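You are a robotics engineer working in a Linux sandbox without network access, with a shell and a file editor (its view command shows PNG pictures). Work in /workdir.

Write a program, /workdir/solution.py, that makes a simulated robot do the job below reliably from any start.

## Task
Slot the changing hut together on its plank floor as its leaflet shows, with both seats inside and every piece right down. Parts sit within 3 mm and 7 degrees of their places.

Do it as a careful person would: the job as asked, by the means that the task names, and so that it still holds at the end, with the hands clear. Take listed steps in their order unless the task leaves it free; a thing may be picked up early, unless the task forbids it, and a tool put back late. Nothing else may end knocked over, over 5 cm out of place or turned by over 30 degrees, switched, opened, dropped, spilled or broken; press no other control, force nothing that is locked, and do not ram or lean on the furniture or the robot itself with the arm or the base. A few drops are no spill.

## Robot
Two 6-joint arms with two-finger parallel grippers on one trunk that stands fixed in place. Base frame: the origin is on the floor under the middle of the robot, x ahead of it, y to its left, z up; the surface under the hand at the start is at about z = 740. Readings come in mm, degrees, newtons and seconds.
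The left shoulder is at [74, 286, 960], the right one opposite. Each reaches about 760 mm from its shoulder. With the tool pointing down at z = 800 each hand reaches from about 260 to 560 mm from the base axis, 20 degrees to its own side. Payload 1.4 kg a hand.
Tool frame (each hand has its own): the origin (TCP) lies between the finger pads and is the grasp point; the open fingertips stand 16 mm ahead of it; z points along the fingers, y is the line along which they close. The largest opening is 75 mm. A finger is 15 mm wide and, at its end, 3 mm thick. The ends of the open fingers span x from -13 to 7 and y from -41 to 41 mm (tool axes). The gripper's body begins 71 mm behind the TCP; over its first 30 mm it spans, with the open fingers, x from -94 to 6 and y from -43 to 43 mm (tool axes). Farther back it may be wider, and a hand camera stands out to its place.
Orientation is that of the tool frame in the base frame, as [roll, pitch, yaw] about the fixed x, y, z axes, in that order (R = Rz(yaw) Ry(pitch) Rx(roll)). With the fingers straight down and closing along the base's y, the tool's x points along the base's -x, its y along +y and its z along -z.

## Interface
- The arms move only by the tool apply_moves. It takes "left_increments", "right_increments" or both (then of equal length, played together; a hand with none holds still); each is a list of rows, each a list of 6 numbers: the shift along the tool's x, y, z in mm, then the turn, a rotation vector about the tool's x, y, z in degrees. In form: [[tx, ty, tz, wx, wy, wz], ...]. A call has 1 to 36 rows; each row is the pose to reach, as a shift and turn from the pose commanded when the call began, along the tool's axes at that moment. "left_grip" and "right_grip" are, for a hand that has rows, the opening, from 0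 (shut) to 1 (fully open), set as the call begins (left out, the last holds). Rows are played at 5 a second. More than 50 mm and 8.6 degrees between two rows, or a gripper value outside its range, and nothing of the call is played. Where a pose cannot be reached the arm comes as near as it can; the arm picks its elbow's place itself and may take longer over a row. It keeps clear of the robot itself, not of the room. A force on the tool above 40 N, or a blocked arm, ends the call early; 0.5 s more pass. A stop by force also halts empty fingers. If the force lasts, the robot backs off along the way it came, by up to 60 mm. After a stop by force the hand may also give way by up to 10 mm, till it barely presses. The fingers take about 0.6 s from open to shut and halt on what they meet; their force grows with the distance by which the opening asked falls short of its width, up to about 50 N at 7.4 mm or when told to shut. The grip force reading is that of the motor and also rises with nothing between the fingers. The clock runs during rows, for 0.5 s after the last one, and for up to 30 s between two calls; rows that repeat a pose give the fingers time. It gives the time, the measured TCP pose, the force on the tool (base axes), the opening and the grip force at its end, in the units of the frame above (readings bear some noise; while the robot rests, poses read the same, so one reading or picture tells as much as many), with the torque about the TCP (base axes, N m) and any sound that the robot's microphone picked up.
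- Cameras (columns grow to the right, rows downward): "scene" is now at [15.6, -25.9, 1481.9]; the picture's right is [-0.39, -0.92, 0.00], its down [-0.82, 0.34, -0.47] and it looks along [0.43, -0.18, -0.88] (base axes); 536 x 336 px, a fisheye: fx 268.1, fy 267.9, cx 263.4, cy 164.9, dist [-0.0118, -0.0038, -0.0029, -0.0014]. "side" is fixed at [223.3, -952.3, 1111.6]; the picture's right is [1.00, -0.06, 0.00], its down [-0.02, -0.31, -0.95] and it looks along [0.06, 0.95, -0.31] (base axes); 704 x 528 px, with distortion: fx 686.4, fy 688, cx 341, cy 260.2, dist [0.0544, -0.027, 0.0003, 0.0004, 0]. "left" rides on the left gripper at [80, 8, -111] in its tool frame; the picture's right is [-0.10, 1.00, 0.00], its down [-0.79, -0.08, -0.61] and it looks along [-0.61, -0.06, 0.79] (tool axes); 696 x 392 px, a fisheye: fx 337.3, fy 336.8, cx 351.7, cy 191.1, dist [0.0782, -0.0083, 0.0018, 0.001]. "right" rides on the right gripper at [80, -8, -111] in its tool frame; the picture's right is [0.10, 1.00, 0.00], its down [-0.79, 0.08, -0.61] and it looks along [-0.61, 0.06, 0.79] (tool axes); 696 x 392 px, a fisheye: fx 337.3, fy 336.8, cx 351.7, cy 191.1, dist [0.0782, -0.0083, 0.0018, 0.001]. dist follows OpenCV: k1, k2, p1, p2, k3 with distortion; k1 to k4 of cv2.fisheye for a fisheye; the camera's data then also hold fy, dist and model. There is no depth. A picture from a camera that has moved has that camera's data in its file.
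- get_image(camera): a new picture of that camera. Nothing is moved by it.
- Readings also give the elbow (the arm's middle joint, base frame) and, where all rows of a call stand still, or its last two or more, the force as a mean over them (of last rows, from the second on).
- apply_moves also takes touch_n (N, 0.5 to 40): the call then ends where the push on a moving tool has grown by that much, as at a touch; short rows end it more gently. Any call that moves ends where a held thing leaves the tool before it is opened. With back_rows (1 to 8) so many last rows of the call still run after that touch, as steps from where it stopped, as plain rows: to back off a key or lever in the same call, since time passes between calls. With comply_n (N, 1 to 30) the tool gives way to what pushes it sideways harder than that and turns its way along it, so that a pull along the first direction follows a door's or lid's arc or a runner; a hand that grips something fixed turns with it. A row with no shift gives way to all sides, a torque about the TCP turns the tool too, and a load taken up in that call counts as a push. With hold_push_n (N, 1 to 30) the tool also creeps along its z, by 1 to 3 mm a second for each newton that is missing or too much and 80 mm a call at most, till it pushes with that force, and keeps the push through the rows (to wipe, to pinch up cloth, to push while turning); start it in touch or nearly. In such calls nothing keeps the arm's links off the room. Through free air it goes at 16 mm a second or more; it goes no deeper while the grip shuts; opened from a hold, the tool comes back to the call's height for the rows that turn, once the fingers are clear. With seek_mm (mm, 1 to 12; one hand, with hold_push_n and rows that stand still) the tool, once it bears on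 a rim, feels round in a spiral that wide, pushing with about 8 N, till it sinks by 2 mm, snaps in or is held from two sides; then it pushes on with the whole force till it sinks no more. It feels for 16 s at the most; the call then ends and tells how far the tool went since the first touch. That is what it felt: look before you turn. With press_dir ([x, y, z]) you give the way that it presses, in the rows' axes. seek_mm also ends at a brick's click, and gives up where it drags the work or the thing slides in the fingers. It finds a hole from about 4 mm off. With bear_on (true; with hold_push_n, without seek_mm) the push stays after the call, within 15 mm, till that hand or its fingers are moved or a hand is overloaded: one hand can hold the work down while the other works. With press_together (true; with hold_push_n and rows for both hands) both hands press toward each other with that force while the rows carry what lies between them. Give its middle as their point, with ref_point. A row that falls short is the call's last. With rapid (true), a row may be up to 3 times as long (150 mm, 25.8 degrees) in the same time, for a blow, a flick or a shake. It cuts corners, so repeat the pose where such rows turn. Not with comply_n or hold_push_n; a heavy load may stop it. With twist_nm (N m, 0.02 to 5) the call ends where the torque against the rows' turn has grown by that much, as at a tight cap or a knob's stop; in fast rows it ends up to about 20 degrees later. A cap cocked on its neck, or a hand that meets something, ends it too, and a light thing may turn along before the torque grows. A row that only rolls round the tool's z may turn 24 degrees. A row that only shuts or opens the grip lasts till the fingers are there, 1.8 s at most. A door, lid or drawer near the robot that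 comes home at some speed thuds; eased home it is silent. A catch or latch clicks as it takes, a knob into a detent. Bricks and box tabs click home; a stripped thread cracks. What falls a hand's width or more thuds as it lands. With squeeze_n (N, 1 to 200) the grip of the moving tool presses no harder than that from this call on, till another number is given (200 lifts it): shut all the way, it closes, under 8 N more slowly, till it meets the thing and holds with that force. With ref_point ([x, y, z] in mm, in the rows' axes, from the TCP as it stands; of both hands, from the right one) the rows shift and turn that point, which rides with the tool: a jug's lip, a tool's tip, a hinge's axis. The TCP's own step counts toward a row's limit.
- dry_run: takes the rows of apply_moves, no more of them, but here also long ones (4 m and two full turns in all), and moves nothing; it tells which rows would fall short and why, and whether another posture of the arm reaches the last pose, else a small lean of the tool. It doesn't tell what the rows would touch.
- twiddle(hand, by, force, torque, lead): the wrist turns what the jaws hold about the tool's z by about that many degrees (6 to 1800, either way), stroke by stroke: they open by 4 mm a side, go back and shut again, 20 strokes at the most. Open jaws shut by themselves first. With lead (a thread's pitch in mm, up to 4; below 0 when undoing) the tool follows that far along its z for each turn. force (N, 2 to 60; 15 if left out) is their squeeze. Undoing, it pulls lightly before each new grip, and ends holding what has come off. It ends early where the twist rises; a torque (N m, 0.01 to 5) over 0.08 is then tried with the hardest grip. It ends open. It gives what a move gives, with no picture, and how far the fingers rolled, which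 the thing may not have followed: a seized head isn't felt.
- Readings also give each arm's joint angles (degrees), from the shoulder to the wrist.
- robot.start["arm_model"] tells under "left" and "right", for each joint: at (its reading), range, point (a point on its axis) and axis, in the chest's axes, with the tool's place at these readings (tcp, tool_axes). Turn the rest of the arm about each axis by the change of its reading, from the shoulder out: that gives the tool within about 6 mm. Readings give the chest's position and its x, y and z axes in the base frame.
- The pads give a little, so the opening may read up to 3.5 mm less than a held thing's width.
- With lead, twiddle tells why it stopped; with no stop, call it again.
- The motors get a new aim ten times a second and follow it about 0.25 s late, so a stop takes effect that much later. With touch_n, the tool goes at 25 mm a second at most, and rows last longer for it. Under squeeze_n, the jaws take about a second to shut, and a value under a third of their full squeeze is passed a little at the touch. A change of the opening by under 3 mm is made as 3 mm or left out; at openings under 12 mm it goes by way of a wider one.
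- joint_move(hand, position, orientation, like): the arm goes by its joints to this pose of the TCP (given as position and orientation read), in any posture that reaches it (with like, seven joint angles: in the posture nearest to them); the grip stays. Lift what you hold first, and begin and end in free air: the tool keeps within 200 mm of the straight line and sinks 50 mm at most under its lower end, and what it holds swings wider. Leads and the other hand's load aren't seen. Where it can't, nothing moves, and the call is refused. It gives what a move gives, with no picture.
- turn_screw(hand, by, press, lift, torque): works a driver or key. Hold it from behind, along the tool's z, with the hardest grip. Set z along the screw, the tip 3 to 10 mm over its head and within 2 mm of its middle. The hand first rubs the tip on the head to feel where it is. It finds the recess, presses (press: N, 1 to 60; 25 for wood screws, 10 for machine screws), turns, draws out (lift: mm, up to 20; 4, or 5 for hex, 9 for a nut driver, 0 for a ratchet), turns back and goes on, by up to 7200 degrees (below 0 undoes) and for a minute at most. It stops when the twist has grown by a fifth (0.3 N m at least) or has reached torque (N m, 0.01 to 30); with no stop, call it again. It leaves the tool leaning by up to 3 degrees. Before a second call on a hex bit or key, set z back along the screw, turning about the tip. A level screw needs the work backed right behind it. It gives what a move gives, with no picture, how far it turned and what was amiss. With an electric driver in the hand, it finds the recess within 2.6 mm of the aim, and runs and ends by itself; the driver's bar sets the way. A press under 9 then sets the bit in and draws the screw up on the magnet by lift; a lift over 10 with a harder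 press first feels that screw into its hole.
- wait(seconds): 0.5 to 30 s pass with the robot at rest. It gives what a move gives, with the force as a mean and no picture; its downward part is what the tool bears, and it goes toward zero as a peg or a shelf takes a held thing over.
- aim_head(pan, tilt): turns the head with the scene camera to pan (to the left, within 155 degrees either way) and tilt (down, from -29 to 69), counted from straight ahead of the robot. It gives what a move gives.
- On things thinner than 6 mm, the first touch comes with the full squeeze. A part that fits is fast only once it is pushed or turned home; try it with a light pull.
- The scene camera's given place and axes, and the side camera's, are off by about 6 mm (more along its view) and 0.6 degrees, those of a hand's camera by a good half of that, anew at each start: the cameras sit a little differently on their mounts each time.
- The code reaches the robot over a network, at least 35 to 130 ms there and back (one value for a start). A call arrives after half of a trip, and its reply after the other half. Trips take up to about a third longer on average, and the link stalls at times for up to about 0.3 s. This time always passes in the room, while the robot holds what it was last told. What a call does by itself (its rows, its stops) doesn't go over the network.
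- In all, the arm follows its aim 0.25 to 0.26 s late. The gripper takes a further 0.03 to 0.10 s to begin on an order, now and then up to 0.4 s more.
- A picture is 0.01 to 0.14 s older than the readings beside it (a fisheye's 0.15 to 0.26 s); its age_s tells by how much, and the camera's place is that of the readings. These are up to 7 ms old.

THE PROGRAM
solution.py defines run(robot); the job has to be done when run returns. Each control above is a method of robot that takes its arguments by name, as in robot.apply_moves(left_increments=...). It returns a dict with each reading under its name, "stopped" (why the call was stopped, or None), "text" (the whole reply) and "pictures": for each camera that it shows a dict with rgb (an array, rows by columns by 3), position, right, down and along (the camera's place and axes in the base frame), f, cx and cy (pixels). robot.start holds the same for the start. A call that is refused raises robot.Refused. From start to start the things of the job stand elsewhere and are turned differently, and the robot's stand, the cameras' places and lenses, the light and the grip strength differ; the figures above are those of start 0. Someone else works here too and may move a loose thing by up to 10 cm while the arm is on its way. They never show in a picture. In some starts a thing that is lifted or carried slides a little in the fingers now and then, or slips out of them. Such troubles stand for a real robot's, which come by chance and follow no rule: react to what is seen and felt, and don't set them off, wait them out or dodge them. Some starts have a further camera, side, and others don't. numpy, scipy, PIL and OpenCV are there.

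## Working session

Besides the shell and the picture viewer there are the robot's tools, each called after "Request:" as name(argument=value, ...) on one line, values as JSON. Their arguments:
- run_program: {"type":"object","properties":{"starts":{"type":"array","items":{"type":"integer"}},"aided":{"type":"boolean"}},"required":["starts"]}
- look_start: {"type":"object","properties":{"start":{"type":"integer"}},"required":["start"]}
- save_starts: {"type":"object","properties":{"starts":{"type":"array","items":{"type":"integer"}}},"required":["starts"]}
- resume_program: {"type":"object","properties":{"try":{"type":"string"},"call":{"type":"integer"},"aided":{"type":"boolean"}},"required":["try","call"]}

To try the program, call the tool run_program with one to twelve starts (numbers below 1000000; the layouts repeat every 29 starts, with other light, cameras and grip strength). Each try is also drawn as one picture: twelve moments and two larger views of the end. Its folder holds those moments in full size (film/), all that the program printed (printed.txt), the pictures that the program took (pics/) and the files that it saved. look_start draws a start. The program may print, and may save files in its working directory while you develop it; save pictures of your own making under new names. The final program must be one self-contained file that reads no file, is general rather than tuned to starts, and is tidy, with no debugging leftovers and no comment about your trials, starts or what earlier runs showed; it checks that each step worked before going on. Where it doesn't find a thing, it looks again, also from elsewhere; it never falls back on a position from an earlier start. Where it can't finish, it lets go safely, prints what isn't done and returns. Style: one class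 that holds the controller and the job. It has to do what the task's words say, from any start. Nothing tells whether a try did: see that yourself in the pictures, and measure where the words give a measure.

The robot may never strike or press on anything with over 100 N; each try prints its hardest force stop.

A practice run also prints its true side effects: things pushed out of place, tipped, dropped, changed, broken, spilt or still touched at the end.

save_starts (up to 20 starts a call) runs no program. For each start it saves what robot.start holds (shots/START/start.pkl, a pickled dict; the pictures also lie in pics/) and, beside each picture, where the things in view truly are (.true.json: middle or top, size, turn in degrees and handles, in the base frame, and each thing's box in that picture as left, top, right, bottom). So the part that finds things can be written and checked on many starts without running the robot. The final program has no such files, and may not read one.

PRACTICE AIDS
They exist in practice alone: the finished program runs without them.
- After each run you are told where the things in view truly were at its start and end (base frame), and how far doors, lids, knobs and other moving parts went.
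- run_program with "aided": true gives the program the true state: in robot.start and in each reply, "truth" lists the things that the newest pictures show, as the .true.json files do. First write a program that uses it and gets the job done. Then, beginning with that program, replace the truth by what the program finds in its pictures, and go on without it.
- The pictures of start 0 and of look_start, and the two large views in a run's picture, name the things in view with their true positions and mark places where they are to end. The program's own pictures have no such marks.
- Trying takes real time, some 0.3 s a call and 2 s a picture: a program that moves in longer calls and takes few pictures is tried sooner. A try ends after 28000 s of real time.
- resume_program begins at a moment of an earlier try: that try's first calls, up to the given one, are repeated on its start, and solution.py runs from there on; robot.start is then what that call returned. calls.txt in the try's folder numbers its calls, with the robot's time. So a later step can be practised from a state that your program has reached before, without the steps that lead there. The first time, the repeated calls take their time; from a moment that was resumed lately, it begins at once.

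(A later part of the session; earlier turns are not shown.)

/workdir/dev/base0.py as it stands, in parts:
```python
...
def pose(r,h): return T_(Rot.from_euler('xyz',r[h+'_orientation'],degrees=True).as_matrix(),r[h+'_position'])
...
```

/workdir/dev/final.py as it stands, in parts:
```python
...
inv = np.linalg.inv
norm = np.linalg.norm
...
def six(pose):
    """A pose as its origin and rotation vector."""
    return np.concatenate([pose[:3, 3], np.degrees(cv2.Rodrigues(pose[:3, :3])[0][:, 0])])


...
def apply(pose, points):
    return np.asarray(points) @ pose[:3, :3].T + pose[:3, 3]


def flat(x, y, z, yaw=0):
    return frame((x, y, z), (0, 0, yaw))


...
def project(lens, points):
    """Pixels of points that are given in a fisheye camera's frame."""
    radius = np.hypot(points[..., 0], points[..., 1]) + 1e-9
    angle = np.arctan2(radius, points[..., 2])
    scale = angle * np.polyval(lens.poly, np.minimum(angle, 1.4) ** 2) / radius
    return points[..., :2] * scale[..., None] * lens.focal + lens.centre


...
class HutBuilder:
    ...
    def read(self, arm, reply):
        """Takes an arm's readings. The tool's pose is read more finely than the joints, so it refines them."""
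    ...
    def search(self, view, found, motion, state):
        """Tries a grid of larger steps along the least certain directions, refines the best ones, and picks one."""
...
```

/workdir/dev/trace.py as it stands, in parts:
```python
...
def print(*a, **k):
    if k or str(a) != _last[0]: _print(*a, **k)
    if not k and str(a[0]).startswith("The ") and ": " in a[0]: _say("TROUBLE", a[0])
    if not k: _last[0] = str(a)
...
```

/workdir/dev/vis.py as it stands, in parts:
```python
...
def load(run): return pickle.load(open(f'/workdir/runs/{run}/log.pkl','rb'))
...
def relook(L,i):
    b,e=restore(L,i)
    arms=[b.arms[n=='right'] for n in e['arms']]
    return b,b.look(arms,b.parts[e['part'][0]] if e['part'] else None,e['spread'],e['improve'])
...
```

```bash
cd /workdir; cut -c13- runs/021_start34/trace.txt; cut -c13- runs/021_start67/trace.txt
```

```text
 left (470, -30, 945) q [ 29.4  37.8  70.3  41.6  48.1 -48.8] miss [ 0.0 -0.0  0.0  0.0  0.0 -0.0]
   pace  8/20 | [-0.1  1.7 -1.4] [ 0.8  1.4 -1.3] [-0.7  1.3 -2.4] | [-0.2  0.8 -4.3] [-1.0  1.6 -6.9]
   pace  3/20 | [-0.1  0.6 -2.9] [ 0.1  1.6 -1.1] [-1.0  1.3 -2.0] | [-0.4  0.8 -4.4] [-0.8  1.2 -4.0]
   pace  8/35 | [-1.2  0.3 -3.2] [-1.2  0.5 -3.3] [-1.0 -0.1 -4.4] | [-1.4 -0.6 -0.6] [-1.8 -0.3 -3.1]
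   pace 14/35 | [-2.8 -0.1 -2.1] [-2.1  0.5 -1.7] [-1.8  0.2 -3.9] | [-2.3  0.1 -2.2] [-1.1 -0.4 -3.2]
 left (515, -30, 945) q [ 26.9  50.6  47.8  53.2  46.9 -51.7] miss [ 0.0 -0.0  0.0  0.0  0.0 -0.0]
   pace  8/20 | [-2.1 -0.3 -5.7] [-1.5 -0.4 -4.7] [-1.8 -0.2 -6.0] | [-2.1  1.3 -8.0] [-1.4  1.0 -6.4]
   pace  3/20 | [-1.3  0.8 -7.8] [-0.4 -0.3 -4.7] [-0.9  0.6 -3.8] | [-1.8 -0.1 -6.0] [-0.9  0.2 -5.8]
   pace  8/35 | [-0.6  0.0 -6.6] [-0.4  0.7 -5.2] [-0.7  0.8 -6.9] | [-2.0 -0.5 -6.7] [-1.6 -0.1 -6.8]
   pace 14/35 | [-1.5  0.2 -7.9] [-1.7  0.4 -7.3] [-1.6 -0.2 -5.9] | [-1.9 -0.5 -6.8] [-1.7 -0.1 -5.9]
 left (515, -70, 945) q [ 27.6  46.5  65.0  23.7  36.6 -38.9] miss [ 0.0 -0.0  0.0  0.0  0.0 -0.0]
   pace  8/20 | [-0.1 -0.3 -1.4] [-0.0 -0.4 -2.2] [-0.3  0.0 -3.5] | [-0.9  0.5 -2.6] [-1.0 -0.9 -0.6]
   pace  3/20 | [-1.1 -1.0 -2.0] [-2.5 -0.7 -2.9] [-0.5 -0.8 -0.5] | [-0.4 -0.3 -1.4] [-0.2  0.1 -1.3]
   pace  8/35 | [-0.8  0.3 -3.6] [-0.5  0.5 -3.5] [-0.6  0.7 -2.0] | [-0.1  0.0 -1.4] [ 1.3 -0.4 -1.2]
   pace 14/35 | [-0.8  0.1 -1.1] [-0.4  0.5 -2.8] [-0.6  0.2 -1.5] | [ 0.1  0.1 -0.9] [-0.8  0.3 -2.8]
 left (390, 20, 945) q [ 35.5  24.7  83.3  53.5  66.0 -50.6] miss [ 0.0 -0.0  0.0  0.0  0.0 -0.0]
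   pace  8/20 | [-0.7 -0.3 -2.9] [-0.1 -0.3 -1.9] [-0.9 -0.0 -2.6] | [-1.0 -1.8  1.0] [-2.4 -1.4 -0.6]
   pace  3/20 | [-1.1 -0.0 -2.2] [-1.1 -0.0 -2.3] [-1.2 -0.6 -2.6] | [-1.2 -1.0  0.8] [-1.8 -0.3 -1.5]
   pace  8/35 | [-1.8  0.7 -2.5] [-2.5  0.9 -4.2] [-0.4 -0.7 -1.0] | [-1.4 -1.2  0.0] [-1.0 -1.3 -0.2]
   pace 14/35 | [-2.2 -1.4 -2.8] [-1.9 -2.2 -2.2] [-2.6 -1.0 -1.3] | [-1.6  0.6 -3.8] [-0.9 -0.3 -3.6]
 right (380, -100, 930) q [30.9 24.1 85.7 61.6 95.1 30.5] miss [ 0.0  0.0  0.0 -0.0  0.0 -0.0]
   pace  8/20 | [-0.9 -0.8 -1.1] [-0.8 -0.2 -0.3] [-1.4 -1.1 -1.0] | [ 0.0  0.1 -0.3] [-1.2 -1.0 -2.4]
   pace  3/20 | [ 0.1 -0.1  0.1] [-0.7 -0.8 -0.4] [ 0.5 -0.7  1.0] | [-0.3 -0.1 -0.0] [-2.0 -1.2 -2.7]
   pace  8/35 | [-1.6 -0.5 -0.7] [-1.7 -0.4 -1.0] [-1.7  0.0 -1.5] | [-1.0 -1.7 -0.6] [-1.3 -0.8 -1.3]
   pace 14/35 | [-2.1  0.5 -1.1] [-2.4 -0.5 -1.4] [-1.9  0.1 -1.9] | [-1.5  0.6 -1.4] [-1.8 -0.2 -1.4]
 END rss 233
 left (470, -30, 945) q [ 29.4  37.8  70.3  41.6  48.1 -48.8] miss [ 0.0 -0.0  0.0  0.0  0.0 -0.0]
   pace  8/20 | [ 2.5 -0.8  0.6] [-0.2  1.8 -6.1] [ 0.2  0.8 -2.0] | [ 0.6  0.4 -5.2] [-2.0  0.9 -6.8]
   pace  3/20 | [ 0.1  0.4 -1.1] [ 1.0  0.2 -1.1] [ 0.1 -0.1 -0.8] | [-0.1 -0.2 -3.4] [-0.8 -0.2 -3.4]
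   pace  8/35 | [ 0.5 -1.3 -0.8] [-1.2  0.3 -2.8] [ 1.5 -0.7 -0.4] | [-1.1  0.1 -2.6] [ 1.3 -0.8 -0.6]
   pace 14/35 | [-0.4 -0.2 -2.3] [-1.3  0.4 -4.3] [ 0.3 -0.3 -0.5] | [ 1.7 -0.9 -0.6] [-0.1  1.3 -4.4]
 left (515, -30, 945) q [ 26.9  50.7  47.8  53.2  46.9 -51.7] miss [ 0.0 -0.0  0.0  0.0  0.0 -0.0]
   pace  8/20 | [-1.0  1.2 -8.4] [-1.5  1.1 -9.1] [ 0.0  0.2 -4.6] | [-1.7 -0.8 -6.4] [-2.3 -0.5 -7.6]
   pace  3/20 | [-0.3 -0.9 -3.6] [-1.7 -0.4 -5.9] [-0.7 -0.6 -4.4] | [-0.7  0.4 -5.8] [-0.4 -1.0 -5.9]
   pace  8/35 | [-0.3 -0.6 -4.9] [-1.7 -1.0 -6.4] [-1.0 -0.1 -6.8] | [-0.6 -1.1 -5.2] [-0.2 -0.3 -6.1]
   pace 14/35 | [-1.0  0.2 -6.7] [-1.1  0.8 -6.0] [ 0.3  0.4 -7.4] | [-0.8  0.5 -6.2] [ 0.1  0.0 -4.3]
 left (515, -70, 945) q [ 27.6  46.5  65.0  23.6  36.6 -39.0] miss [ 0.0 -0.0  0.0  0.0  0.0 -0.0]
   pace  8/20 | [ 0.4 -0.1 -0.2] [ 0.2 -0.5  0.4] [-0.4  0.7 -0.3] | [ 1.4 -0.9  0.5] [-0.0 -0.3 -3.6]
   pace  3/20 | [-0.8 -0.4  1.4] [ 0.2 -1.4  0.4] [ 0.3 -0.7 -1.1] | [ 0.1 -0.7  0.6] [ 0.2 -0.7  0.5]
   pace  8/35 | [-0.4 -0.4 -1.6] [-0.8  0.0  0.6] [ 0.6 -0.2 -0.4] | [-0.8 -0.9 -0.5] [-0.3 -1.3  0.1]
   pace 14/35 | [-0.2 -1.0 -2.7] [ 0.2 -0.4  0.5] [-0.1 -1.1  1.1] | [ 0.4 -1.3 -0.2] [ 0.9 -1.2 -0.5]
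 left (390, 20, 945) q [ 35.5  24.7  83.4  53.4  66.0 -50.6] miss [ 0.0 -0.0  0.0  0.0  0.0 -0.0]
   pace  8/20 | [-1.2 -0.0 -0.5] [ 0.1 -1.0  0.6] [-0.2 -1.2 -0.0] | [-0.3 -1.5 -1.2] [-0.5 -1.0 -0.4]
   pace  3/20 | [ 0.5  0.4 -1.1] [ 1.6 -0.6  0.5] [ 0.4 -0.3 -1.6] | [-1.2 -0.9  0.4] [-1.8 -1.2 -2.0]
   pace  8/35 | [-0.8  1.1 -2.6] [-0.0 -0.6 -0.4] [ 0.6 -0.6 -0.5] | [-1.4 -0.8 -0.9] [-1.2 -1.9 -0.3]
   pace 14/35 | [ 0.1 -0.4 -3.0] [-1.0 -0.5 -2.5] [-0.7  0.3 -0.6] | [-1.6  0.6 -1.8] [-1.8  1.0 -2.5]
 right (380, -100, 930) q [30.9 24.1 85.7 61.6 95.1 30.5] miss [ 0.0  0.0  0.0 -0.0  0.0 -0.0]
   pace  8/20 | [-1.1  0.1  0.1] [-3.1 -0.2 -1.5] [-1.3  0.0  0.1] | [-1.7 -0.2 -1.2] [-2.4 -1.1 -2.5]
   pace  3/20 | [-1.8 -1.4 -3.2] [ 0.4 -0.8  0.5] [-1.1 -1.0 -0.5] | [-0.9  0.1 -0.4] [-0.6 -0.8 -0.9]
   pace  8/35 | [-0.6 -0.2 -0.8] [-2.0 -0.9 -2.7] [-1.1 -0.6 -1.4] | [-1.3 -1.9 -2.1] [-1.6 -0.8 -1.9]
   pace 14/35 | [-3.4 -1.5 -3.0] [-3.0 -1.1 -2.7] [-2.0 -0.1 -1.8] | [-2.1 -0.6 -2.0] [-2.2 -0.5 -1.6]
 END rss 231
```

```bash
cd /workdir; grep -h '!!' runs/018_start*/trace.txt runs/016_start*/trace.txt | cut -c13-420 | sed 's/[0-9]\+/N/g' | sort | uniq -c | sort -rn | head -12; grep -m6 '!!' runs/018_start69/trace.txt | cut -c13-420;  grep -m4 '!!' runs/018_start52/trace.txt | cut -c13-420
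```

```text
     21    !! N None ["left hand out of reach, approached as far as the arm can: row N (row N: the arm would meet the robot's body; short by N.N mm and N.N degrees)"]
     12    !! N None ["right hand out of reach, approached as far as the arm can: row N (row N: the arm would meet the robot's body; short by N.N mm and N.N degrees)"]
      2    !! N stopped in row N (left hand): the force on the tool passed its limit at N N (the readings are from after the stop); the commanded pose is now the measured one []
      2    !! N None ['left hand out of reach, approached as far as the arm can: row N (row N: the arm would meet the other arm; short by N.N mm and N.N degrees)']
      1    !! N stopped in row N (left hand): the held thing left the tool; the commanded pose is now the measured one []
   !! 19 None ["left hand out of reach, approached as far as the arm can: row 8 (row 8: the arm would meet the robot's body; short by 7.0 mm and 0.0 degrees)"]
   !! 45 None ["right hand out of reach, approached as far as the arm can: row 1 (row 1: the arm would meet the robot's body; short by 3.0 mm and 1.0 degrees)"]
   !! 47 None ["right hand out of reach, approached as far as the arm can: row 1 (row 1: the arm would meet the robot's body; short by 7.0 mm and 1.0 degrees)"]
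   !! 49 None ["right hand out of reach, approached as far as the arm can: row 1 (row 1: the arm would meet the robot's body; short by 9.0 mm and 2.0 degrees)"]
   !! 51 None ["right hand out of reach, approached as far as the arm can: row 1 (row 1: the arm would meet the robot's body; short by 9.0 mm and 2.0 degrees)"]
   !! 53 None ["right hand out of reach, approached as far as the arm can: row 1 (row 1: the arm would meet the robot's body; short by 9.0 mm and 2.0 degrees)"]
   !! 219 None ["right hand out of reach, approached as far as the arm can: row 3 (row 3: the arm would meet the robot's body; short by 7.0 mm and 0.0 degrees)"]
   !! 221 None ["right hand out of reach, approached as far as the arm can: row 3 (row 3: the arm would meet the robot's body; short by 7.0 mm and 0.0 degrees)"]
   !! 223 None ["right hand out of reach, approached as far as the arm can: row 3 (row 3: the arm would meet the robot's body; short by 4.0 mm and 0.0 degrees)"]
   !! 231 None ["right hand out of reach, approached as far as the arm can: row 6 (row 6: the arm would meet the robot's body; short by 3.0 mm and 1.0 degrees)"]
```

```bash
cd /workdir; grep -h '!!' runs/01[0-8]_start*/trace.txt | cut -c13-420 | sed 's/[0-9]\+/N/g' | sort | uniq -c | sort -rn | head -12; grep -B12 -A22 -m1 '!! 45 ' runs/018_start69/trace.txt | cut -c13-200; grep -l "other arm" runs/018*/trace.txt;  grep -B3 -A3 "other arm" runs/018_start67/trace.txt | cut -c13-200
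```

```text
     32    !! N None ['left hand out of reach, approached as far as the arm can: row N (row N: the arm would meet the other arm; short by N.N mm and N.N degrees)']
     22    !! N None ["right hand out of reach, approached as far as the arm can: row N (row N: the arm would meet the robot's body; short by N.N mm and N.N degrees)"]
     21    !! N None ["left hand out of reach, approached as far as the arm can: row N (row N: the arm would meet the robot's body; short by N.N mm and N.N degrees)"]
      2    !! N stopped in row N (left hand): the force on the tool passed its limit at N N (the readings are from after the stop); the commanded pose is now the measured one []
      1    !! N stopped in row N (left hand): the held thing left the tool; the commanded pose is now the measured one []
     shake c31 e56 off [0.3 0.1 2.8] F [1.0 0.4 1.1] togoal [ 0.2 -0.4  0.3 -0.1 -0.2 -0.1]
   look#27 c33 r 1.00/208,0.99/968 [ 0.1 -0.1  0.1 -0.0  0.0 -0.0] l 0.99/376,0.95/1718 [ 0.4 -0.3 -0.5 -0.0  0.1  0.0] | 0.84/95 inhand [ 0.2  0.0  0.0 -0.0 -0.8 -0.1] togoal [ 0.1 -0.6  
     opening 82.0
     glide c36 e44 off [-3.0  0.6 -7.3] F [ 4.5 -1.6 -1.3]
   look#31 c38 r 1.00/224,0.99/994 [ 0.0  0.1 -0.1  0.0 -0.0 -0.0] l 0.98/331,0.95/1325 [ 0.2 -1.2  0.8 -0.1  0.1  0.2] | 0.94/102 moved [ 0.1  0.1 -0.4  0.0 -0.1 -0.2] togoal [ 0.1 -0.5  
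 DONE seat 77 floor [-0.5 -0.5  0.0  0.0  0.0  0.1]
 PLAN c39 seat right final=False cost 2.0 w20 from [-164.5 -368.7   18.6] y-51 p-5 r-0 to [-59.5   6.5  35.0] y-179 p-5 r12 (6.2s)
     opening 36.0
   route left -> [-90.2 374.3 279.7] y35 p25 r0 top 280 (0.3s)
   route right -> [-145.6 -359.5   74.8] y-51 p-5 r-20 top 276 (0.1s)
   look#36 c43 r 1.00/274,0.00/0 [ 0.9  2.2  0.8 -0.4  0.6  0.0] | 0.99/77 moved [-0.3 -0.0 -0.3 -0.5 -0.2 -0.3] togoal [-128.4 -345.9  -91.3    6.4  -14.1  128.2]
     glide c44 e145 off [-1.5  0.6 -0.6] F [0.5 0.8 0.4]
   !! 45 None ["right hand out of reach, approached as far as the arm can: row 1 (row 1: the arm would meet the robot's body; short by 3.0 mm and 1.0 degrees)"]
     shake c46 e145 off [0.0 0.0 0.0] F [-0.8 -0.2  0.4]
   !! 47 None ["right hand out of reach, approached as far as the arm can: row 1 (row 1: the arm would meet the robot's body; short by 7.0 mm and 1.0 degrees)"]
     shake c48 e145 off [0.0 0.0 0.0] F [-0.7  0.0  0.1]
   !! 49 None ["right hand out of reach, approached as far as the arm can: row 1 (row 1: the arm would meet the robot's body; short by 9.0 mm and 2.0 degrees)"]
     shake c50 e145 off [0.0 0.0 0.0] F [-0.4  0.0  0.0]
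   !! 51 None ["right hand out of reach, approached as far as the arm can: row 1 (row 1: the arm would meet the robot's body; short by 9.0 mm and 2.0 degrees)"]
     shake c52 e145 off [0.0 0.0 0.0] F [0.4 0.6 0.4]
   !! 53 None ["right hand out of reach, approached as far as the arm can: row 1 (row 1: the arm would meet the robot's body; short by 9.0 mm and 2.0 degrees)"]
     shake c54 e145 off [0.0 0.0 0.0] F [ 0.6 -0.2  0.6]
   shut c55 gap 3.7
   shut c56 gap 2.7
     opening 32.0
     glide c59 e135 off [ 0.5  0.1 -0.0] F [ 0.2  0.6 -0.1]
 TROUBLE The seat: the fingers missed it.
 FIND seat
   route right -> [-178.2 -346.3  157.1] y-30 p-10 r0 top 157 (0.1s)
   look#55 c62 r 1.00/149,1.00/290 [-0.8  0.4  0.4 -0.2 -0.3  0.0] | 0.03/31 moved [0.0 0.0 0.0 0.0 0.0 0.0] togoal [-128.5 -346.0  -91.4    6.4  -14.1  128.2]
   spot seat False
   route right -> [-119.0 -192.6  142.2] y-0 p-10 r-0 top 159 (0.1s)
   look#58 c65 r 0.98/420,0.99/565 [-0.2  0.0 -0.1  0.3 -0.1  0.0] | 0.22/59 moved [0.0 0.0 0.0 0.0 0.0 0.0] togoal [-128.4 -346.4  -91.4    6.3  -14.1  128.3]
   spot seat [-182.5 -364.1  -13.7  -38.8  -96.6  105.4]
 TROUBLE The seat: no hand can take it to its place.
runs/018_start52/trace.txt
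runs/018_start67/trace.txt
     glide c389 e122 off [-3.2  1.3 -3.0] F [-0.7  1.2 -1.1] togoal [-249.5   73.1  -57.4    0.4    0.3   -0.2]
   route right -> [ 30.6   1.0 162.1] y90 p10 r-0 top 178 (0.4s)
   vantage [-188.7   78.2  229.7] y20 p40 r0 (4.1s)
   !! 392 None ['left hand out of reach, approached as far as the arm can: row 19 (row 19: the arm would meet the other arm; short by 22.0 mm and 2.0 degrees)']
 TROUBLE The roof: the left arm stopped short (out of reach).
   shut c395 gap 13.5
   vantage [-135.6  163.7  229.7] y-5 p40 r0 (1.8s)
```

```bash
cd /workdir; sed -n 42,56p runs/018_start69/calls.txt | cut -c1-200; python3 - <<'EOF'
import pickle,numpy as np
L=pickle.load(open('/workdir/runs/018_start69/log.pkl','rb'))
for e in L['log']:
    if e['kind']=='call' and 44<=e['n']<=54:
        a=e['args']; r=e['r']
        print(e['n'],e['name'],len(a.get('right_increments',[])),r['time'],r['right_position'],np.round(a.get('right_increments',[[0]])[0],1))
EOF
grep -h '!!' runs/01[0-8]_start*/trace.txt | grep -o 'can: .*' | grep -v '^can: row [0-9]* (' | head -3
```

```text
42 123.6 s apply_moves
43 123.7 s get_image
44 127.4 s apply_moves
45 128.1 s apply_moves
46 128.9 s joint_move
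47 129.7 s apply_moves
48 130.4 s joint_move
49 131.2 s apply_moves
50 131.9 s joint_move
51 132.7 s apply_moves
52 133.5 s joint_move
53 134.2 s apply_moves
54 135.0 s joint_move
55 138.2 s apply_moves
56 139.3 s apply_moves
44 apply_moves 12 127.4 [189.2, -301.0, 776.9] [-0.1 -4.1  8.2  1.   0.1 -0.4]
45 apply_moves 17 128.1 [187.6, -301.2, 777.7] [ 9.  -7.8 -0.8  0.1  1.9 -0.7]
46 joint_move 0 128.9 [186.1, -301.0, 777.5] [0]
47 apply_moves 17 129.7 [185.9, -300.9, 777.8] [ 9.  -7.7 -0.8  0.1  1.9 -0.7]
48 joint_move 0 130.4 [185.8, -300.9, 777.7] [0]
49 apply_moves 17 131.2 [185.7, -300.9, 777.8] [ 9.1 -7.7 -0.7  0.1  1.9 -0.7]
50 joint_move 0 131.9 [185.7, -300.9, 777.7] [0]
51 apply_moves 17 132.7 [185.7, -300.9, 777.8] [ 9.1 -7.7 -0.7  0.1  1.9 -0.7]
52 joint_move 0 133.5 [185.7, -300.9, 777.7] [0]
53 apply_moves 17 134.2 [185.6, -300.9, 777.8] [ 9.1 -7.7 -0.7  0.1  1.9 -0.7]
54 joint_move 0 135.0 [185.7, -301.0, 777.7] [0]
```

```bash
cd /workdir; grep -B8 -A3 "left the tool" runs/018_start*/trace.txt | cut -c1-22,40-230; python3 - <<'EOF'
import glob,re,collections
S=collections.defaultdict(list)
for f in sorted(glob.glob('/workdir/runs/01[68]_start*/trace.txt')):
    name=None; state=None
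    for l in open(f):
        t=l[l.index(']')+1:].strip()
        if t.startswith('PLAN'): w=t.split(); name=w[2]; state='grasp'
        elif t.startswith('vantage'): state='hover'
        elif t.startswith('look#') and '|' in t and state:
            m=re.search(r'\| ([\d.]+)/(\d+)',t)
            S[name,state].append((float(m[1]),int(m[2]),f.split('/')[-2][1:].replace('_start','.')+t.split()[0][4:])); state=None
for k,v in sorted(S.items()):
    print(k,len(v),'low:',[x for x in v if x[0]<.6 or x[1]<20])
EOF
```

```text
('doorway', 'grasp') 20 low: []
('doorway', 'hover') 20 low: []
('fence', 'grasp') 36 low: [(0.52, 58, '16.33#412'), (0.55, 60, '16.38#214'), (0.58, 67, '16.39#321'), (0.54, 70, '16.40#270'), (0.54, 59, '16.54#375'), (0.33, 69, '16.58#232'), (0.33, 80, '16.58#261'), (0.47, 68, '18.34#550'), (0.34, 77, '18.34#572'), (0.49, 65, '18.35#271'), (0.54, 65, '18.42#263'), (0.59, 76, '18.43#852'), (0.43, 53, '18.47#267'), (0.34, 71, '18.47#288'), (0.45, 67, '18.67#311'), (0.56, 62, '18.69#281')]
('fence', 'hover') 32 low: [(0.56, 78, '16.38#224'), (0.54, 74, '18.34#586')]
('flag', 'grasp') 30 low: [(0.49, 43, '16.58#305'), (0.39, 41, '18.34#665'), (0.48, 50, '18.34#869'), (0.09, 57, '18.43#1205')]
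('flag', 'hover') 35 low: [(0.32, 50, '16.58#316'), (0.52, 52, '18.34#676'), (0.38, 68, '18.34#721'), (0.47, 30, '18.34#760'), (0.34, 61, '18.34#793'), (0.46, 70, '18.34#844'), (0.41, 66, '18.34#877'), (0.32, 56, '18.35#363'), (0.3, 54, '18.35#409'), (0.52, 31, '18.35#431'), (0.36, 47, '18.35#461'), (0.29, 76, '18.43#1213'), (0.45, 49, '18.43#1236'), (0.4, 50, '18.55#369'), (0.3, 27, '18.69#365'), (0.49, 37, '18.69#386'), (0.31, 42, '18.69#414')]
('gable', 'grasp') 54 low: [(0.57, 125, '16.30#58'), (0.59, 111, '16.30#103'), (0.5, 124, '16.33#206'), (0.4, 125, '16.33#251'), (0.56, 119, '16.37#241'), (0.56, 124, '16.37#260'), (0.36, 98, '16.38#41'), (0.49, 110, '16.39#111'), (0.58, 123, '16.40#114'), (0.51, 119, '16.40#134'), (0.56, 124, '16.40#153'), (0.55, 109, '16.54#195'), (0.41, 101, '16.54#215'), (0.41, 113, '16.54#234'), (0.52, 123, '16.58#55'), (0.4, 112, '16.58#100'), (0.43, 86, '18.34#69'), (0.32, 105, '18.34#91'), (0.55, 123, '18.34#113'), (0.56, 128, '18.35#98'), (0.53, 134, '18.35#120'), (0.54, 122, '18.43#444'), (0.57, 138, '18.43#466'), (0.55, 112, '18.47#136'), (0.51, 136, '18.52#68'), (0.48, 132, '18.52#89'), (0.45, 126, '18.52#111'), (0.5, 116, '18.55#107'), (0.46, 123, '18.55#127'), (0.38, 81, '18.59#86'), (0.55, 83, '18.59#130'), (0.46, 103, '18.67#108'), (0.5, 125, '18.67#151'), (0.59, 123, '18.69#62'), (0.55, 129, '18.69#105')]
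('gable', 'hover') 54 low: []
('pink', 'grasp') 17 low: [(0.36, 70, '18.43#759'), (0.33, 72, '18.43#793')]
('pink', 'hover') 17 low: []
('plain', 'grasp') 19 low: [(0.54, 157, '16.33#272'), (0.49, 142, '16.37#280'), (0.5, 147, '18.34#136'), (0.5, 115, '18.35#143'), (0.53, 153, '18.55#148'), (0.22, 85, '18.59#155')]
('plain', 'hover') 20 low: []
('purple', 'grasp') 24 low: [(0.05, 42, '18.52#349')]
('purple', 'hover') 23 low: []
('roof', 'grasp') 28 low: []
('roof', 'hover') 29 low: []
('seat', 'grasp') 63 low: [(0.13, 30, '16.33#13'), (0.0, 24, '16.33#19'), (0.58, 48, '16.33#25'), (0.18, 65, '16.33#139'), (0.0, 0, '18.35#44'), (0.0, 0, '18.35#50'), (0.17, 64, '18.43#78'), (0.23, 71, '18.43#116')]
('seat', 'hover') 60 low: [(0.5, 145, '16.37#22'), (0.23, 165, '16.37#85'), (0.29, 170, '18.43#48'), (0.52, 161, '18.43#170')]
```

```bash
cd /workdir; python3 - <<'EOF'
import sys
sys.argv=['x']
exec(open('/workdir/dev/vis.py').read().split("if __name__")[0])
rows=[]
for run,i in (('018_start35',363),('018_start55',369),('018_start69',365)):
    L=load(run); b,views=relook(L,i); fl=b.steps[-1]; row=[]
    for v in views:
        c=project(v.lens,apply(inv(v.pose)@fl.pose,(5,0,25))); x,y=c.astype(int); h=60 if v is views[0] else 100
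        for im in (v.rgb,v.drawing):
            p=cv2.copyMakeBorder(im,h,h,h,h,cv2.BORDER_CONSTANT)[y:y+2*h,x:x+2*h]
            row.append(cv2.resize(p,(380,380),interpolation=cv2.INTER_CUBIC))
    print(run,fl.score,fl.count); rows.append(np.hstack(row))
cv2.imwrite('/tmp/v.png',np.vstack(rows)[...,::-1])
EOF
```

```text
018_start35 0.21568627450980393 51
018_start55 0.19298245614035087 57
018_start69 0.3225806451612903 31
```

View /tmp/v.png

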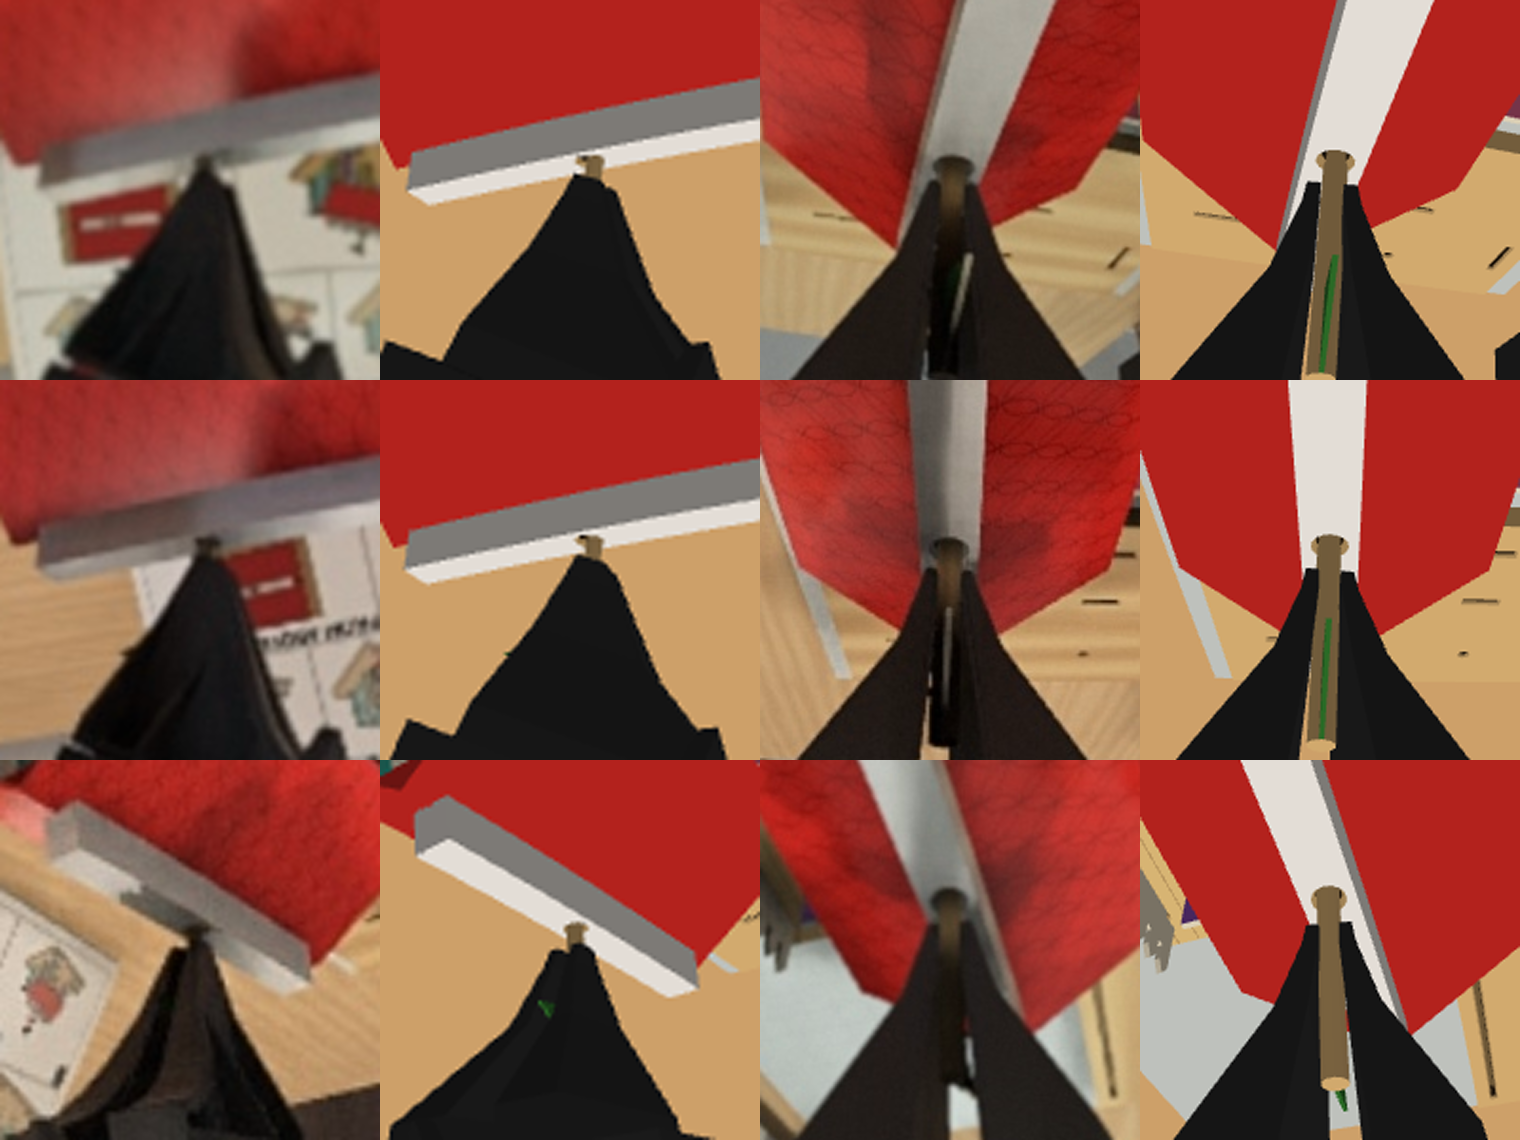

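```bash
cd /workdir; cat > /tmp/flagpics.py <<'EOF'
import sys
args=sys.argv[1:]; sys.argv=['x']
exec(open('/workdir/dev/vis.py').read().split("if __name__")[0])
tiles=[]; Ls={}
for a in args:
    run,i,k=a.split(':'); L=Ls.get(run) or load(run); Ls={run:L}; b,views=relook(L,int(i)); fl=b.steps[-1]; v=views[int(k)]
    P=apply(inv(v.pose)@fl.pose,(8,0,38)); x,y=project(v.lens,P).astype(int); h=int(337*42/norm(P))
    for im in (v.rgb,v.drawing):
        p=cv2.copyMakeBorder(im,h,h,h,h,cv2.BORDER_CONSTANT)[y:y+2*h,x:x+2*h]
        tiles.append(cv2.resize(p,(380,380),interpolation=cv2.INTER_CUBIC))
    print(a,round(fl.score,2),fl.count,six(inv(flat(*fl.pose[:3,3],90*np.sign(fl.pose[1,0])))@fl.pose))
while len(tiles)%4: tiles.append(tiles[0]*0)
cv2.imwrite('/tmp/v.png',np.vstack([np.hstack(tiles[i:i+4]) for i in range(0,len(tiles),4)])[...,::-1])
EOF
python3 /tmp/flagpics.py 018_start47:337:0 018_start47:359:0 018_start47:359:1 018_start59:350:0 018_start59:350:1 016_start40:312:0
```

```text
018_start47:337:0 0.93 45 [0.0 0.0 0.0 0.3 4.0 0.1]
018_start47:359:0 0.88 95 [ 0.0  0.0  0.0 -0.2  5.3  2.5]
018_start47:359:1 0.88 95 [ 0.0  0.0  0.0 -0.2  5.3  2.5]
018_start59:350:0 0.96 94 [0.0 0.0 0.0 0.2 6.0 1.3]
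018_start59:350:1 0.96 94 [0.0 0.0 0.0 0.2 6.0 1.3]
016_start40:312:0 0.9 40 [0.0 0.0 0.0 0.0 3.7 0.1]
```

View /tmp/v.png

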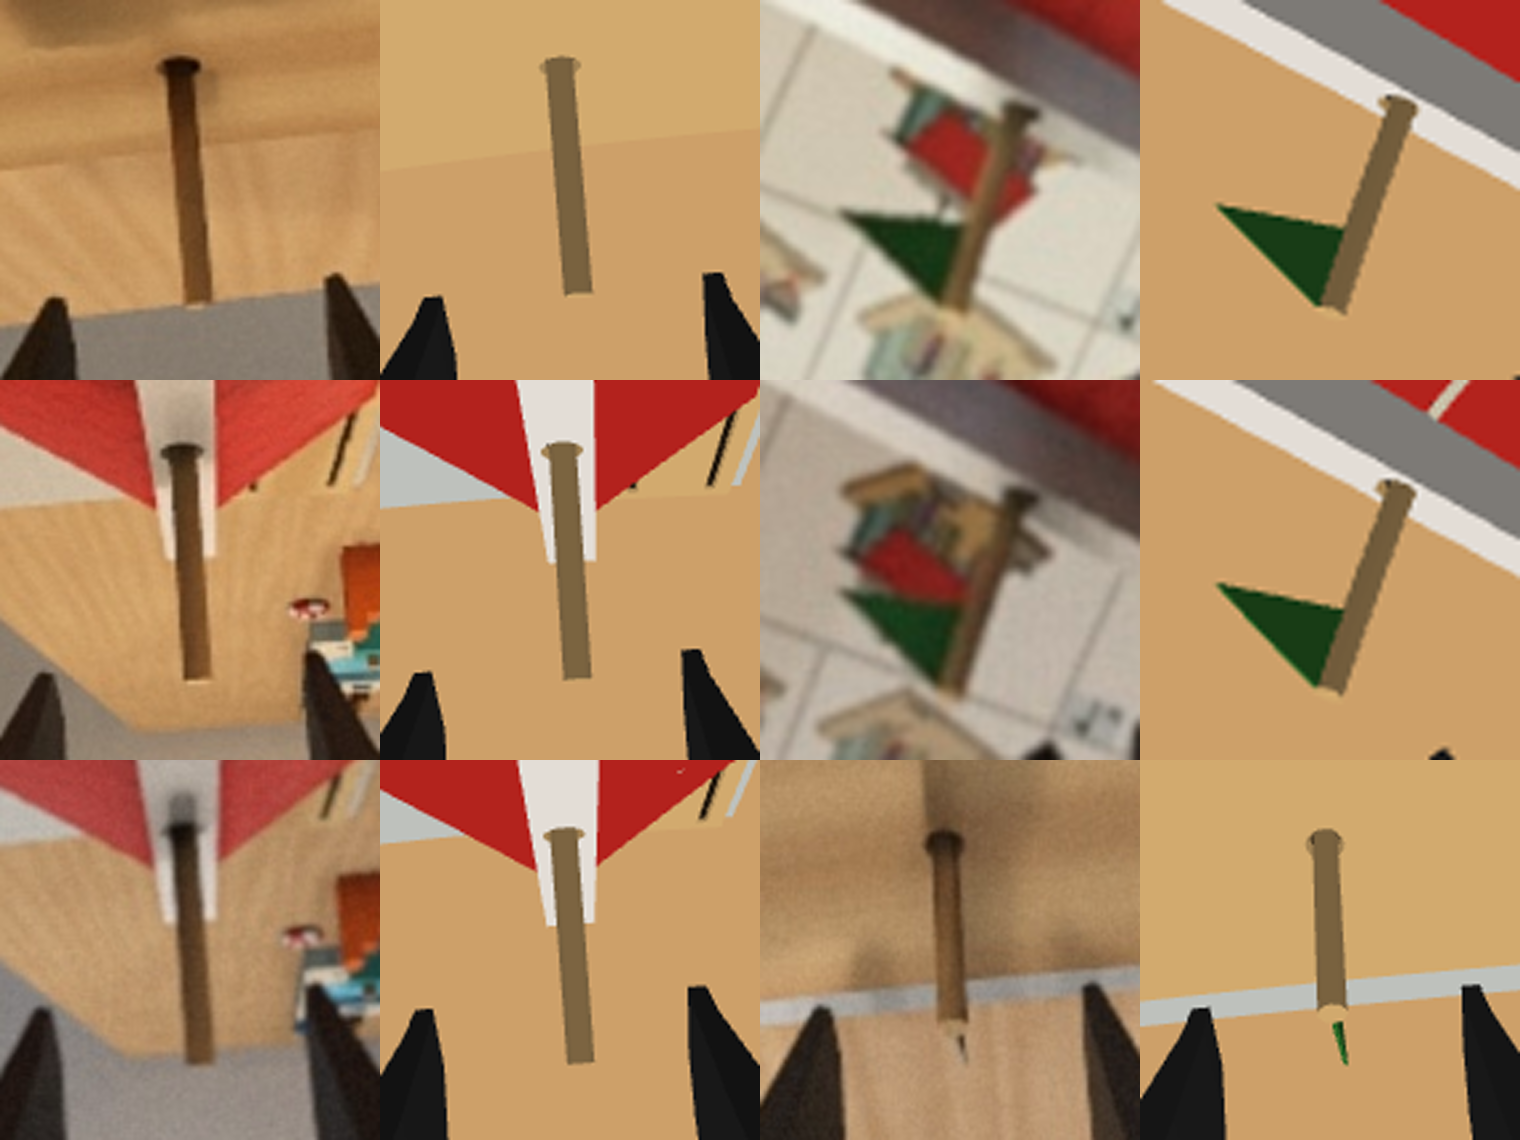

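```bash
cd /workdir; python3 - <<'EOF'
import json,glob
n=0
for f in sorted(glob.glob('shots/*/pics/*.true.json')):
    d=json.load(open(f)); ts=d['things'] if 'things' in d else list(d.values())[0]
    for t in ts:
        if 'flag' in t['name'] and n<6: print(f,t); n+=1
EOF
python3 - <<'EOF'
import sys
sys.argv=['x']
exec(open('/workdir/dev/vis.py').read().split("if __name__")[0])
for run,i in (('018_start47',359),('018_start59',350),('016_start40',331),('016_start54',442)):
    L=load(run); b,views=relook(L,i); fl=b.steps[-1]
    for v in views:
        P=project(v.lens,apply(inv(v.pose)@fl.pose,[(0,0,z) for z in (20,28,36,44)]+[(12,0,53)])).round().astype(int)
        print(run,v.camera,[tuple(int(c) for c in v.rgb[y,x]) for x,y in P],tuple(int(c) for c in v.drawing[P[1,1],P[1,0]]))
EOF
```

```text
shots/0/pics/000_left.true.json {'name': 'pennant flag', 'centre': [305.0, 175.0, 779.0], 'size': [33.0, 6.0, 62.0], 'yaw': 90.0, 'tilt': 4, 'foot_top_z': [747.0, 811.0], 'box': [457, 69, 509, 97]}
shots/0/pics/000_right.true.json {'name': 'pennant flag', 'centre': [305.0, 175.0, 779.0], 'size': [33.0, 6.0, 62.0], 'yaw': 90.0, 'tilt': 4, 'foot_top_z': [747.0, 811.0], 'box': [628, 80, 662, 104]}
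shots/0/pics/000_scene.true.json {'name': 'pennant flag', 'centre': [305.0, 175.0, 779.0], 'size': [33.0, 6.0, 62.0], 'yaw': 90.0, 'tilt': 4, 'foot_top_z': [747.0, 811.0]}
shots/0/pics/000_side.true.json {'name': 'pennant flag', 'centre': [305.0, 175.0, 779.0], 'size': [33.0, 6.0, 62.0], 'yaw': 90.0, 'tilt': 4, 'foot_top_z': [747.0, 811.0], 'box': [347, 225, 350, 234]}
shots/1/pics/000_left.true.json {'name': 'pennant flag', 'centre': [455.0, 225.0, 779.0], 'size': [33.0, 6.0, 62.0], 'yaw': 90.0, 'tilt': 4, 'foot_top_z': [747.0, 811.0], 'box': [176, 218, 196, 250]}
shots/1/pics/000_right.true.json {'name': 'pennant flag', 'centre': [455.0, 225.0, 779.0], 'size': [33.0, 6.0, 62.0], 'yaw': 90.0, 'tilt': 4, 'foot_top_z': [747.0, 811.0], 'box': [602, 186, 637, 217]}
018_start47 right [(86, 69, 43), (112, 82, 53), (118, 83, 50), (109, 81, 51), (24, 57, 23)] (114, 92, 59)
018_start47 left [(84, 58, 28), (96, 62, 32), (100, 62, 30), (109, 71, 39), (120, 76, 39)] (123, 100, 64)
018_start59 right [(65, 51, 29), (91, 64, 38), (88, 61, 40), (85, 64, 43), (25, 58, 24)] (114, 92, 59)
018_start59 left [(64, 47, 28), (81, 56, 36), (83, 56, 35), (89, 62, 36), (99, 70, 43)] (124, 100, 65)
016_start40 right [(80, 61, 40), (92, 64, 34), (95, 67, 37), (93, 73, 42), (26, 60, 30)] (112, 91, 59)
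016_start40 left [(97, 73, 45), (114, 80, 51), (122, 86, 56), (126, 87, 55), (143, 110, 71)] (123, 100, 64)
016_start54 right [(61, 47, 29), (79, 58, 37), (84, 61, 39), (84, 62, 37), (20, 45, 17)] (114, 92, 59)
016_start54 left [(124, 96, 61), (134, 103, 64), (145, 111, 68), (145, 110, 70), (143, 106, 68)] (122, 99, 64)
```

```bash
cd /workdir; awk '/PLAN.* purple /{p=1} p' runs/018_start52/trace.txt | grep -v "opening\|route left" | head -40 | cut -c13-215
```

```text
 PLAN c214 purple door right final=True cost 3.0 w3 from [-62.0 220.0  46.0] y180 p-20 r0 to [-37.5 -50.3  48.0] y-180 p-20 r0 (1.8s)
   route right -> [-82.6 219.7 102.3] y-178 p-25 r-15 top 140 (0.4s)
   look#184 c217 r 0.91/291,0.82/724 [ 2.0  2.3  0.1  0.0 -0.3  0.3] | 1.00/66 moved [ 0.0 -0.1 -0.1 -0.9  0.0  0.1] togoal [-23.2 272.3  -2.1  -0.9   0.0  -0.3]
     glide c218 e25 off [ 0.2  1.5 -1.2] F [-0.8 -6.1 -0.3]
   !! 219 None ["right hand out of reach, approached as far as the arm can: row 3 (row 3: the arm would meet the robot's body; short by 7.0 mm and 0.0 degrees)"]
     shake c220 e27 off [0.0 0.0 0.0] F [0.7 3.7 0.7]
   !! 221 None ["right hand out of reach, approached as far as the arm can: row 3 (row 3: the arm would meet the robot's body; short by 7.0 mm and 0.0 degrees)"]
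     shake c222 e27 off [0.0 0.0 0.0] F [ 0.7  3.7 -0.7]
   !! 223 None ["right hand out of reach, approached as far as the arm can: row 3 (row 3: the arm would meet the robot's body; short by 4.0 mm and 0.0 degrees)"]
     shake c224 e24 off [0.0 0.0 0.0] F [-1.7 -4.6 -1.2]
     shake c225 e25 off [ 0.6  1.4 -3.8] F [ 0.8  6.5 -0.1]
     shake c226 e28 off [ -1.8  -5.4 -19.8] F [ 2.9 12.9 -2.8]
   shut c227 gap 6.7
   shut c228 gap 5.0
   !! 231 None ["right hand out of reach, approached as far as the arm can: row 6 (row 6: the arm would meet the robot's body; short by 3.0 mm and 1.0 degrees)"]
 TROUBLE The purple door: the right arm stopped short (out of reach).
 FIND purple door
   route right -> [ -94.9 -509.3  276.7] y-32 p22 r-3 top 279 (0.1s)
   look#203 c236 l 0.95/443,0.97/521 [-1.7  0.4 -0.7  0.1  0.1 -0.0] | 1.00/38 moved [-0.6  0.9  0.1  7.5 -0.3 -0.4] togoal [-24.0 273.3  -1.9   6.6  -0.4  -0.5]
 PLAN c236 purple door right final=True cost 3.5 w3 from [-66.9 214.9  49.7] y177 p-20 r-7 to [-41.6 -52.5  52.0] y-180 p-20 r0 (1.9s)
   route right -> [-87.8 208.3 105.5] y179 p-22 r-15 top 282 (0.1s)
   look#208 c241 r 0.91/285,0.75/674 [-0.7 -1.9 -1.4  0.4  0.3  0.1] | 1.00/43 moved [ 0.1 -0.5  0.0 -0.3  0.2  0.2] togoal [-23.5 273.1  -2.0   6.3  -0.2  -0.3]
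     glide c242 e29 off [-0.1 -1.9 18.9] F [ -3.3 -15.5   0.4]
     glide c245 e41 off [-2.1 -3.2 11.8] F [ 0.1 -4.0 -1.0]
 TROUBLE The purple door: something is in the fingers' way.
 FIND purple door
   route right -> [ -94.5 -509.6  276.5] y-32 p22 r-3 top 279 (0.2s)
   look#217 c250 l 0.95/444,0.97/534 [ 0.4 -0.5 -0.0 -0.1 -0.2  0.0] | 0.88/40 moved [-2.1  1.4 -0.2  1.3  0.7 -0.4] togoal [-25.9 274.4  -2.0   7.6   0.6  -0.6]
 PLAN c250 purple door right final=True cost 4.2 w3 from [-69.0 214.3  54.6] y177 p-19 r-8 to [-42.9 -52.7  57.0] y-180 p-20 r0 (1.9s)
   route right -> [-89.0 206.8 110.7] y178 p-21 r-15 top 282 (0.1s)
   look#222 c255 r 0.90/276,0.83/709 [-2.1  1.3  2.6 -0.3 -0.0 -0.1] | 0.87/39 moved [ 0.1 -0.2  0.0 -0.1  0.1  0.1] togoal [-25.6 274.4  -2.0   7.5   0.6  -0.5]
     glide c256 e31 off [-1.4 -4.3  4.4] F [ 2.7 11.2 -1.9]
     shake c257 e29 off [-1.4 -2.2  9.6] F [ 0.2  2.5 -0.6]
     shake c258 e31 off [-0.6 -1.5 13.9] F [2.4 8.6 0.7]
     shake c259 e28 off [-0.7 -1.4 15.1] F [1.5 9.1 1.3]
     shake c260 e29 off [-0.9  0.8 17.3] F [1.6 6.9 0.4]
     shake c261 e29 off [-0.7 -2.0 13.0] F [ 1.7  5.2 -0.1]
   shut c262 gap 5.0
   shut c263 gap 4.2
     glide c265 e31 off [ -6.4  -6.9 -24.5] F [ 3.1 12.9 -5.4] togoal [-33.6 271.8   2.3  12.2   1.4   4.7]
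```

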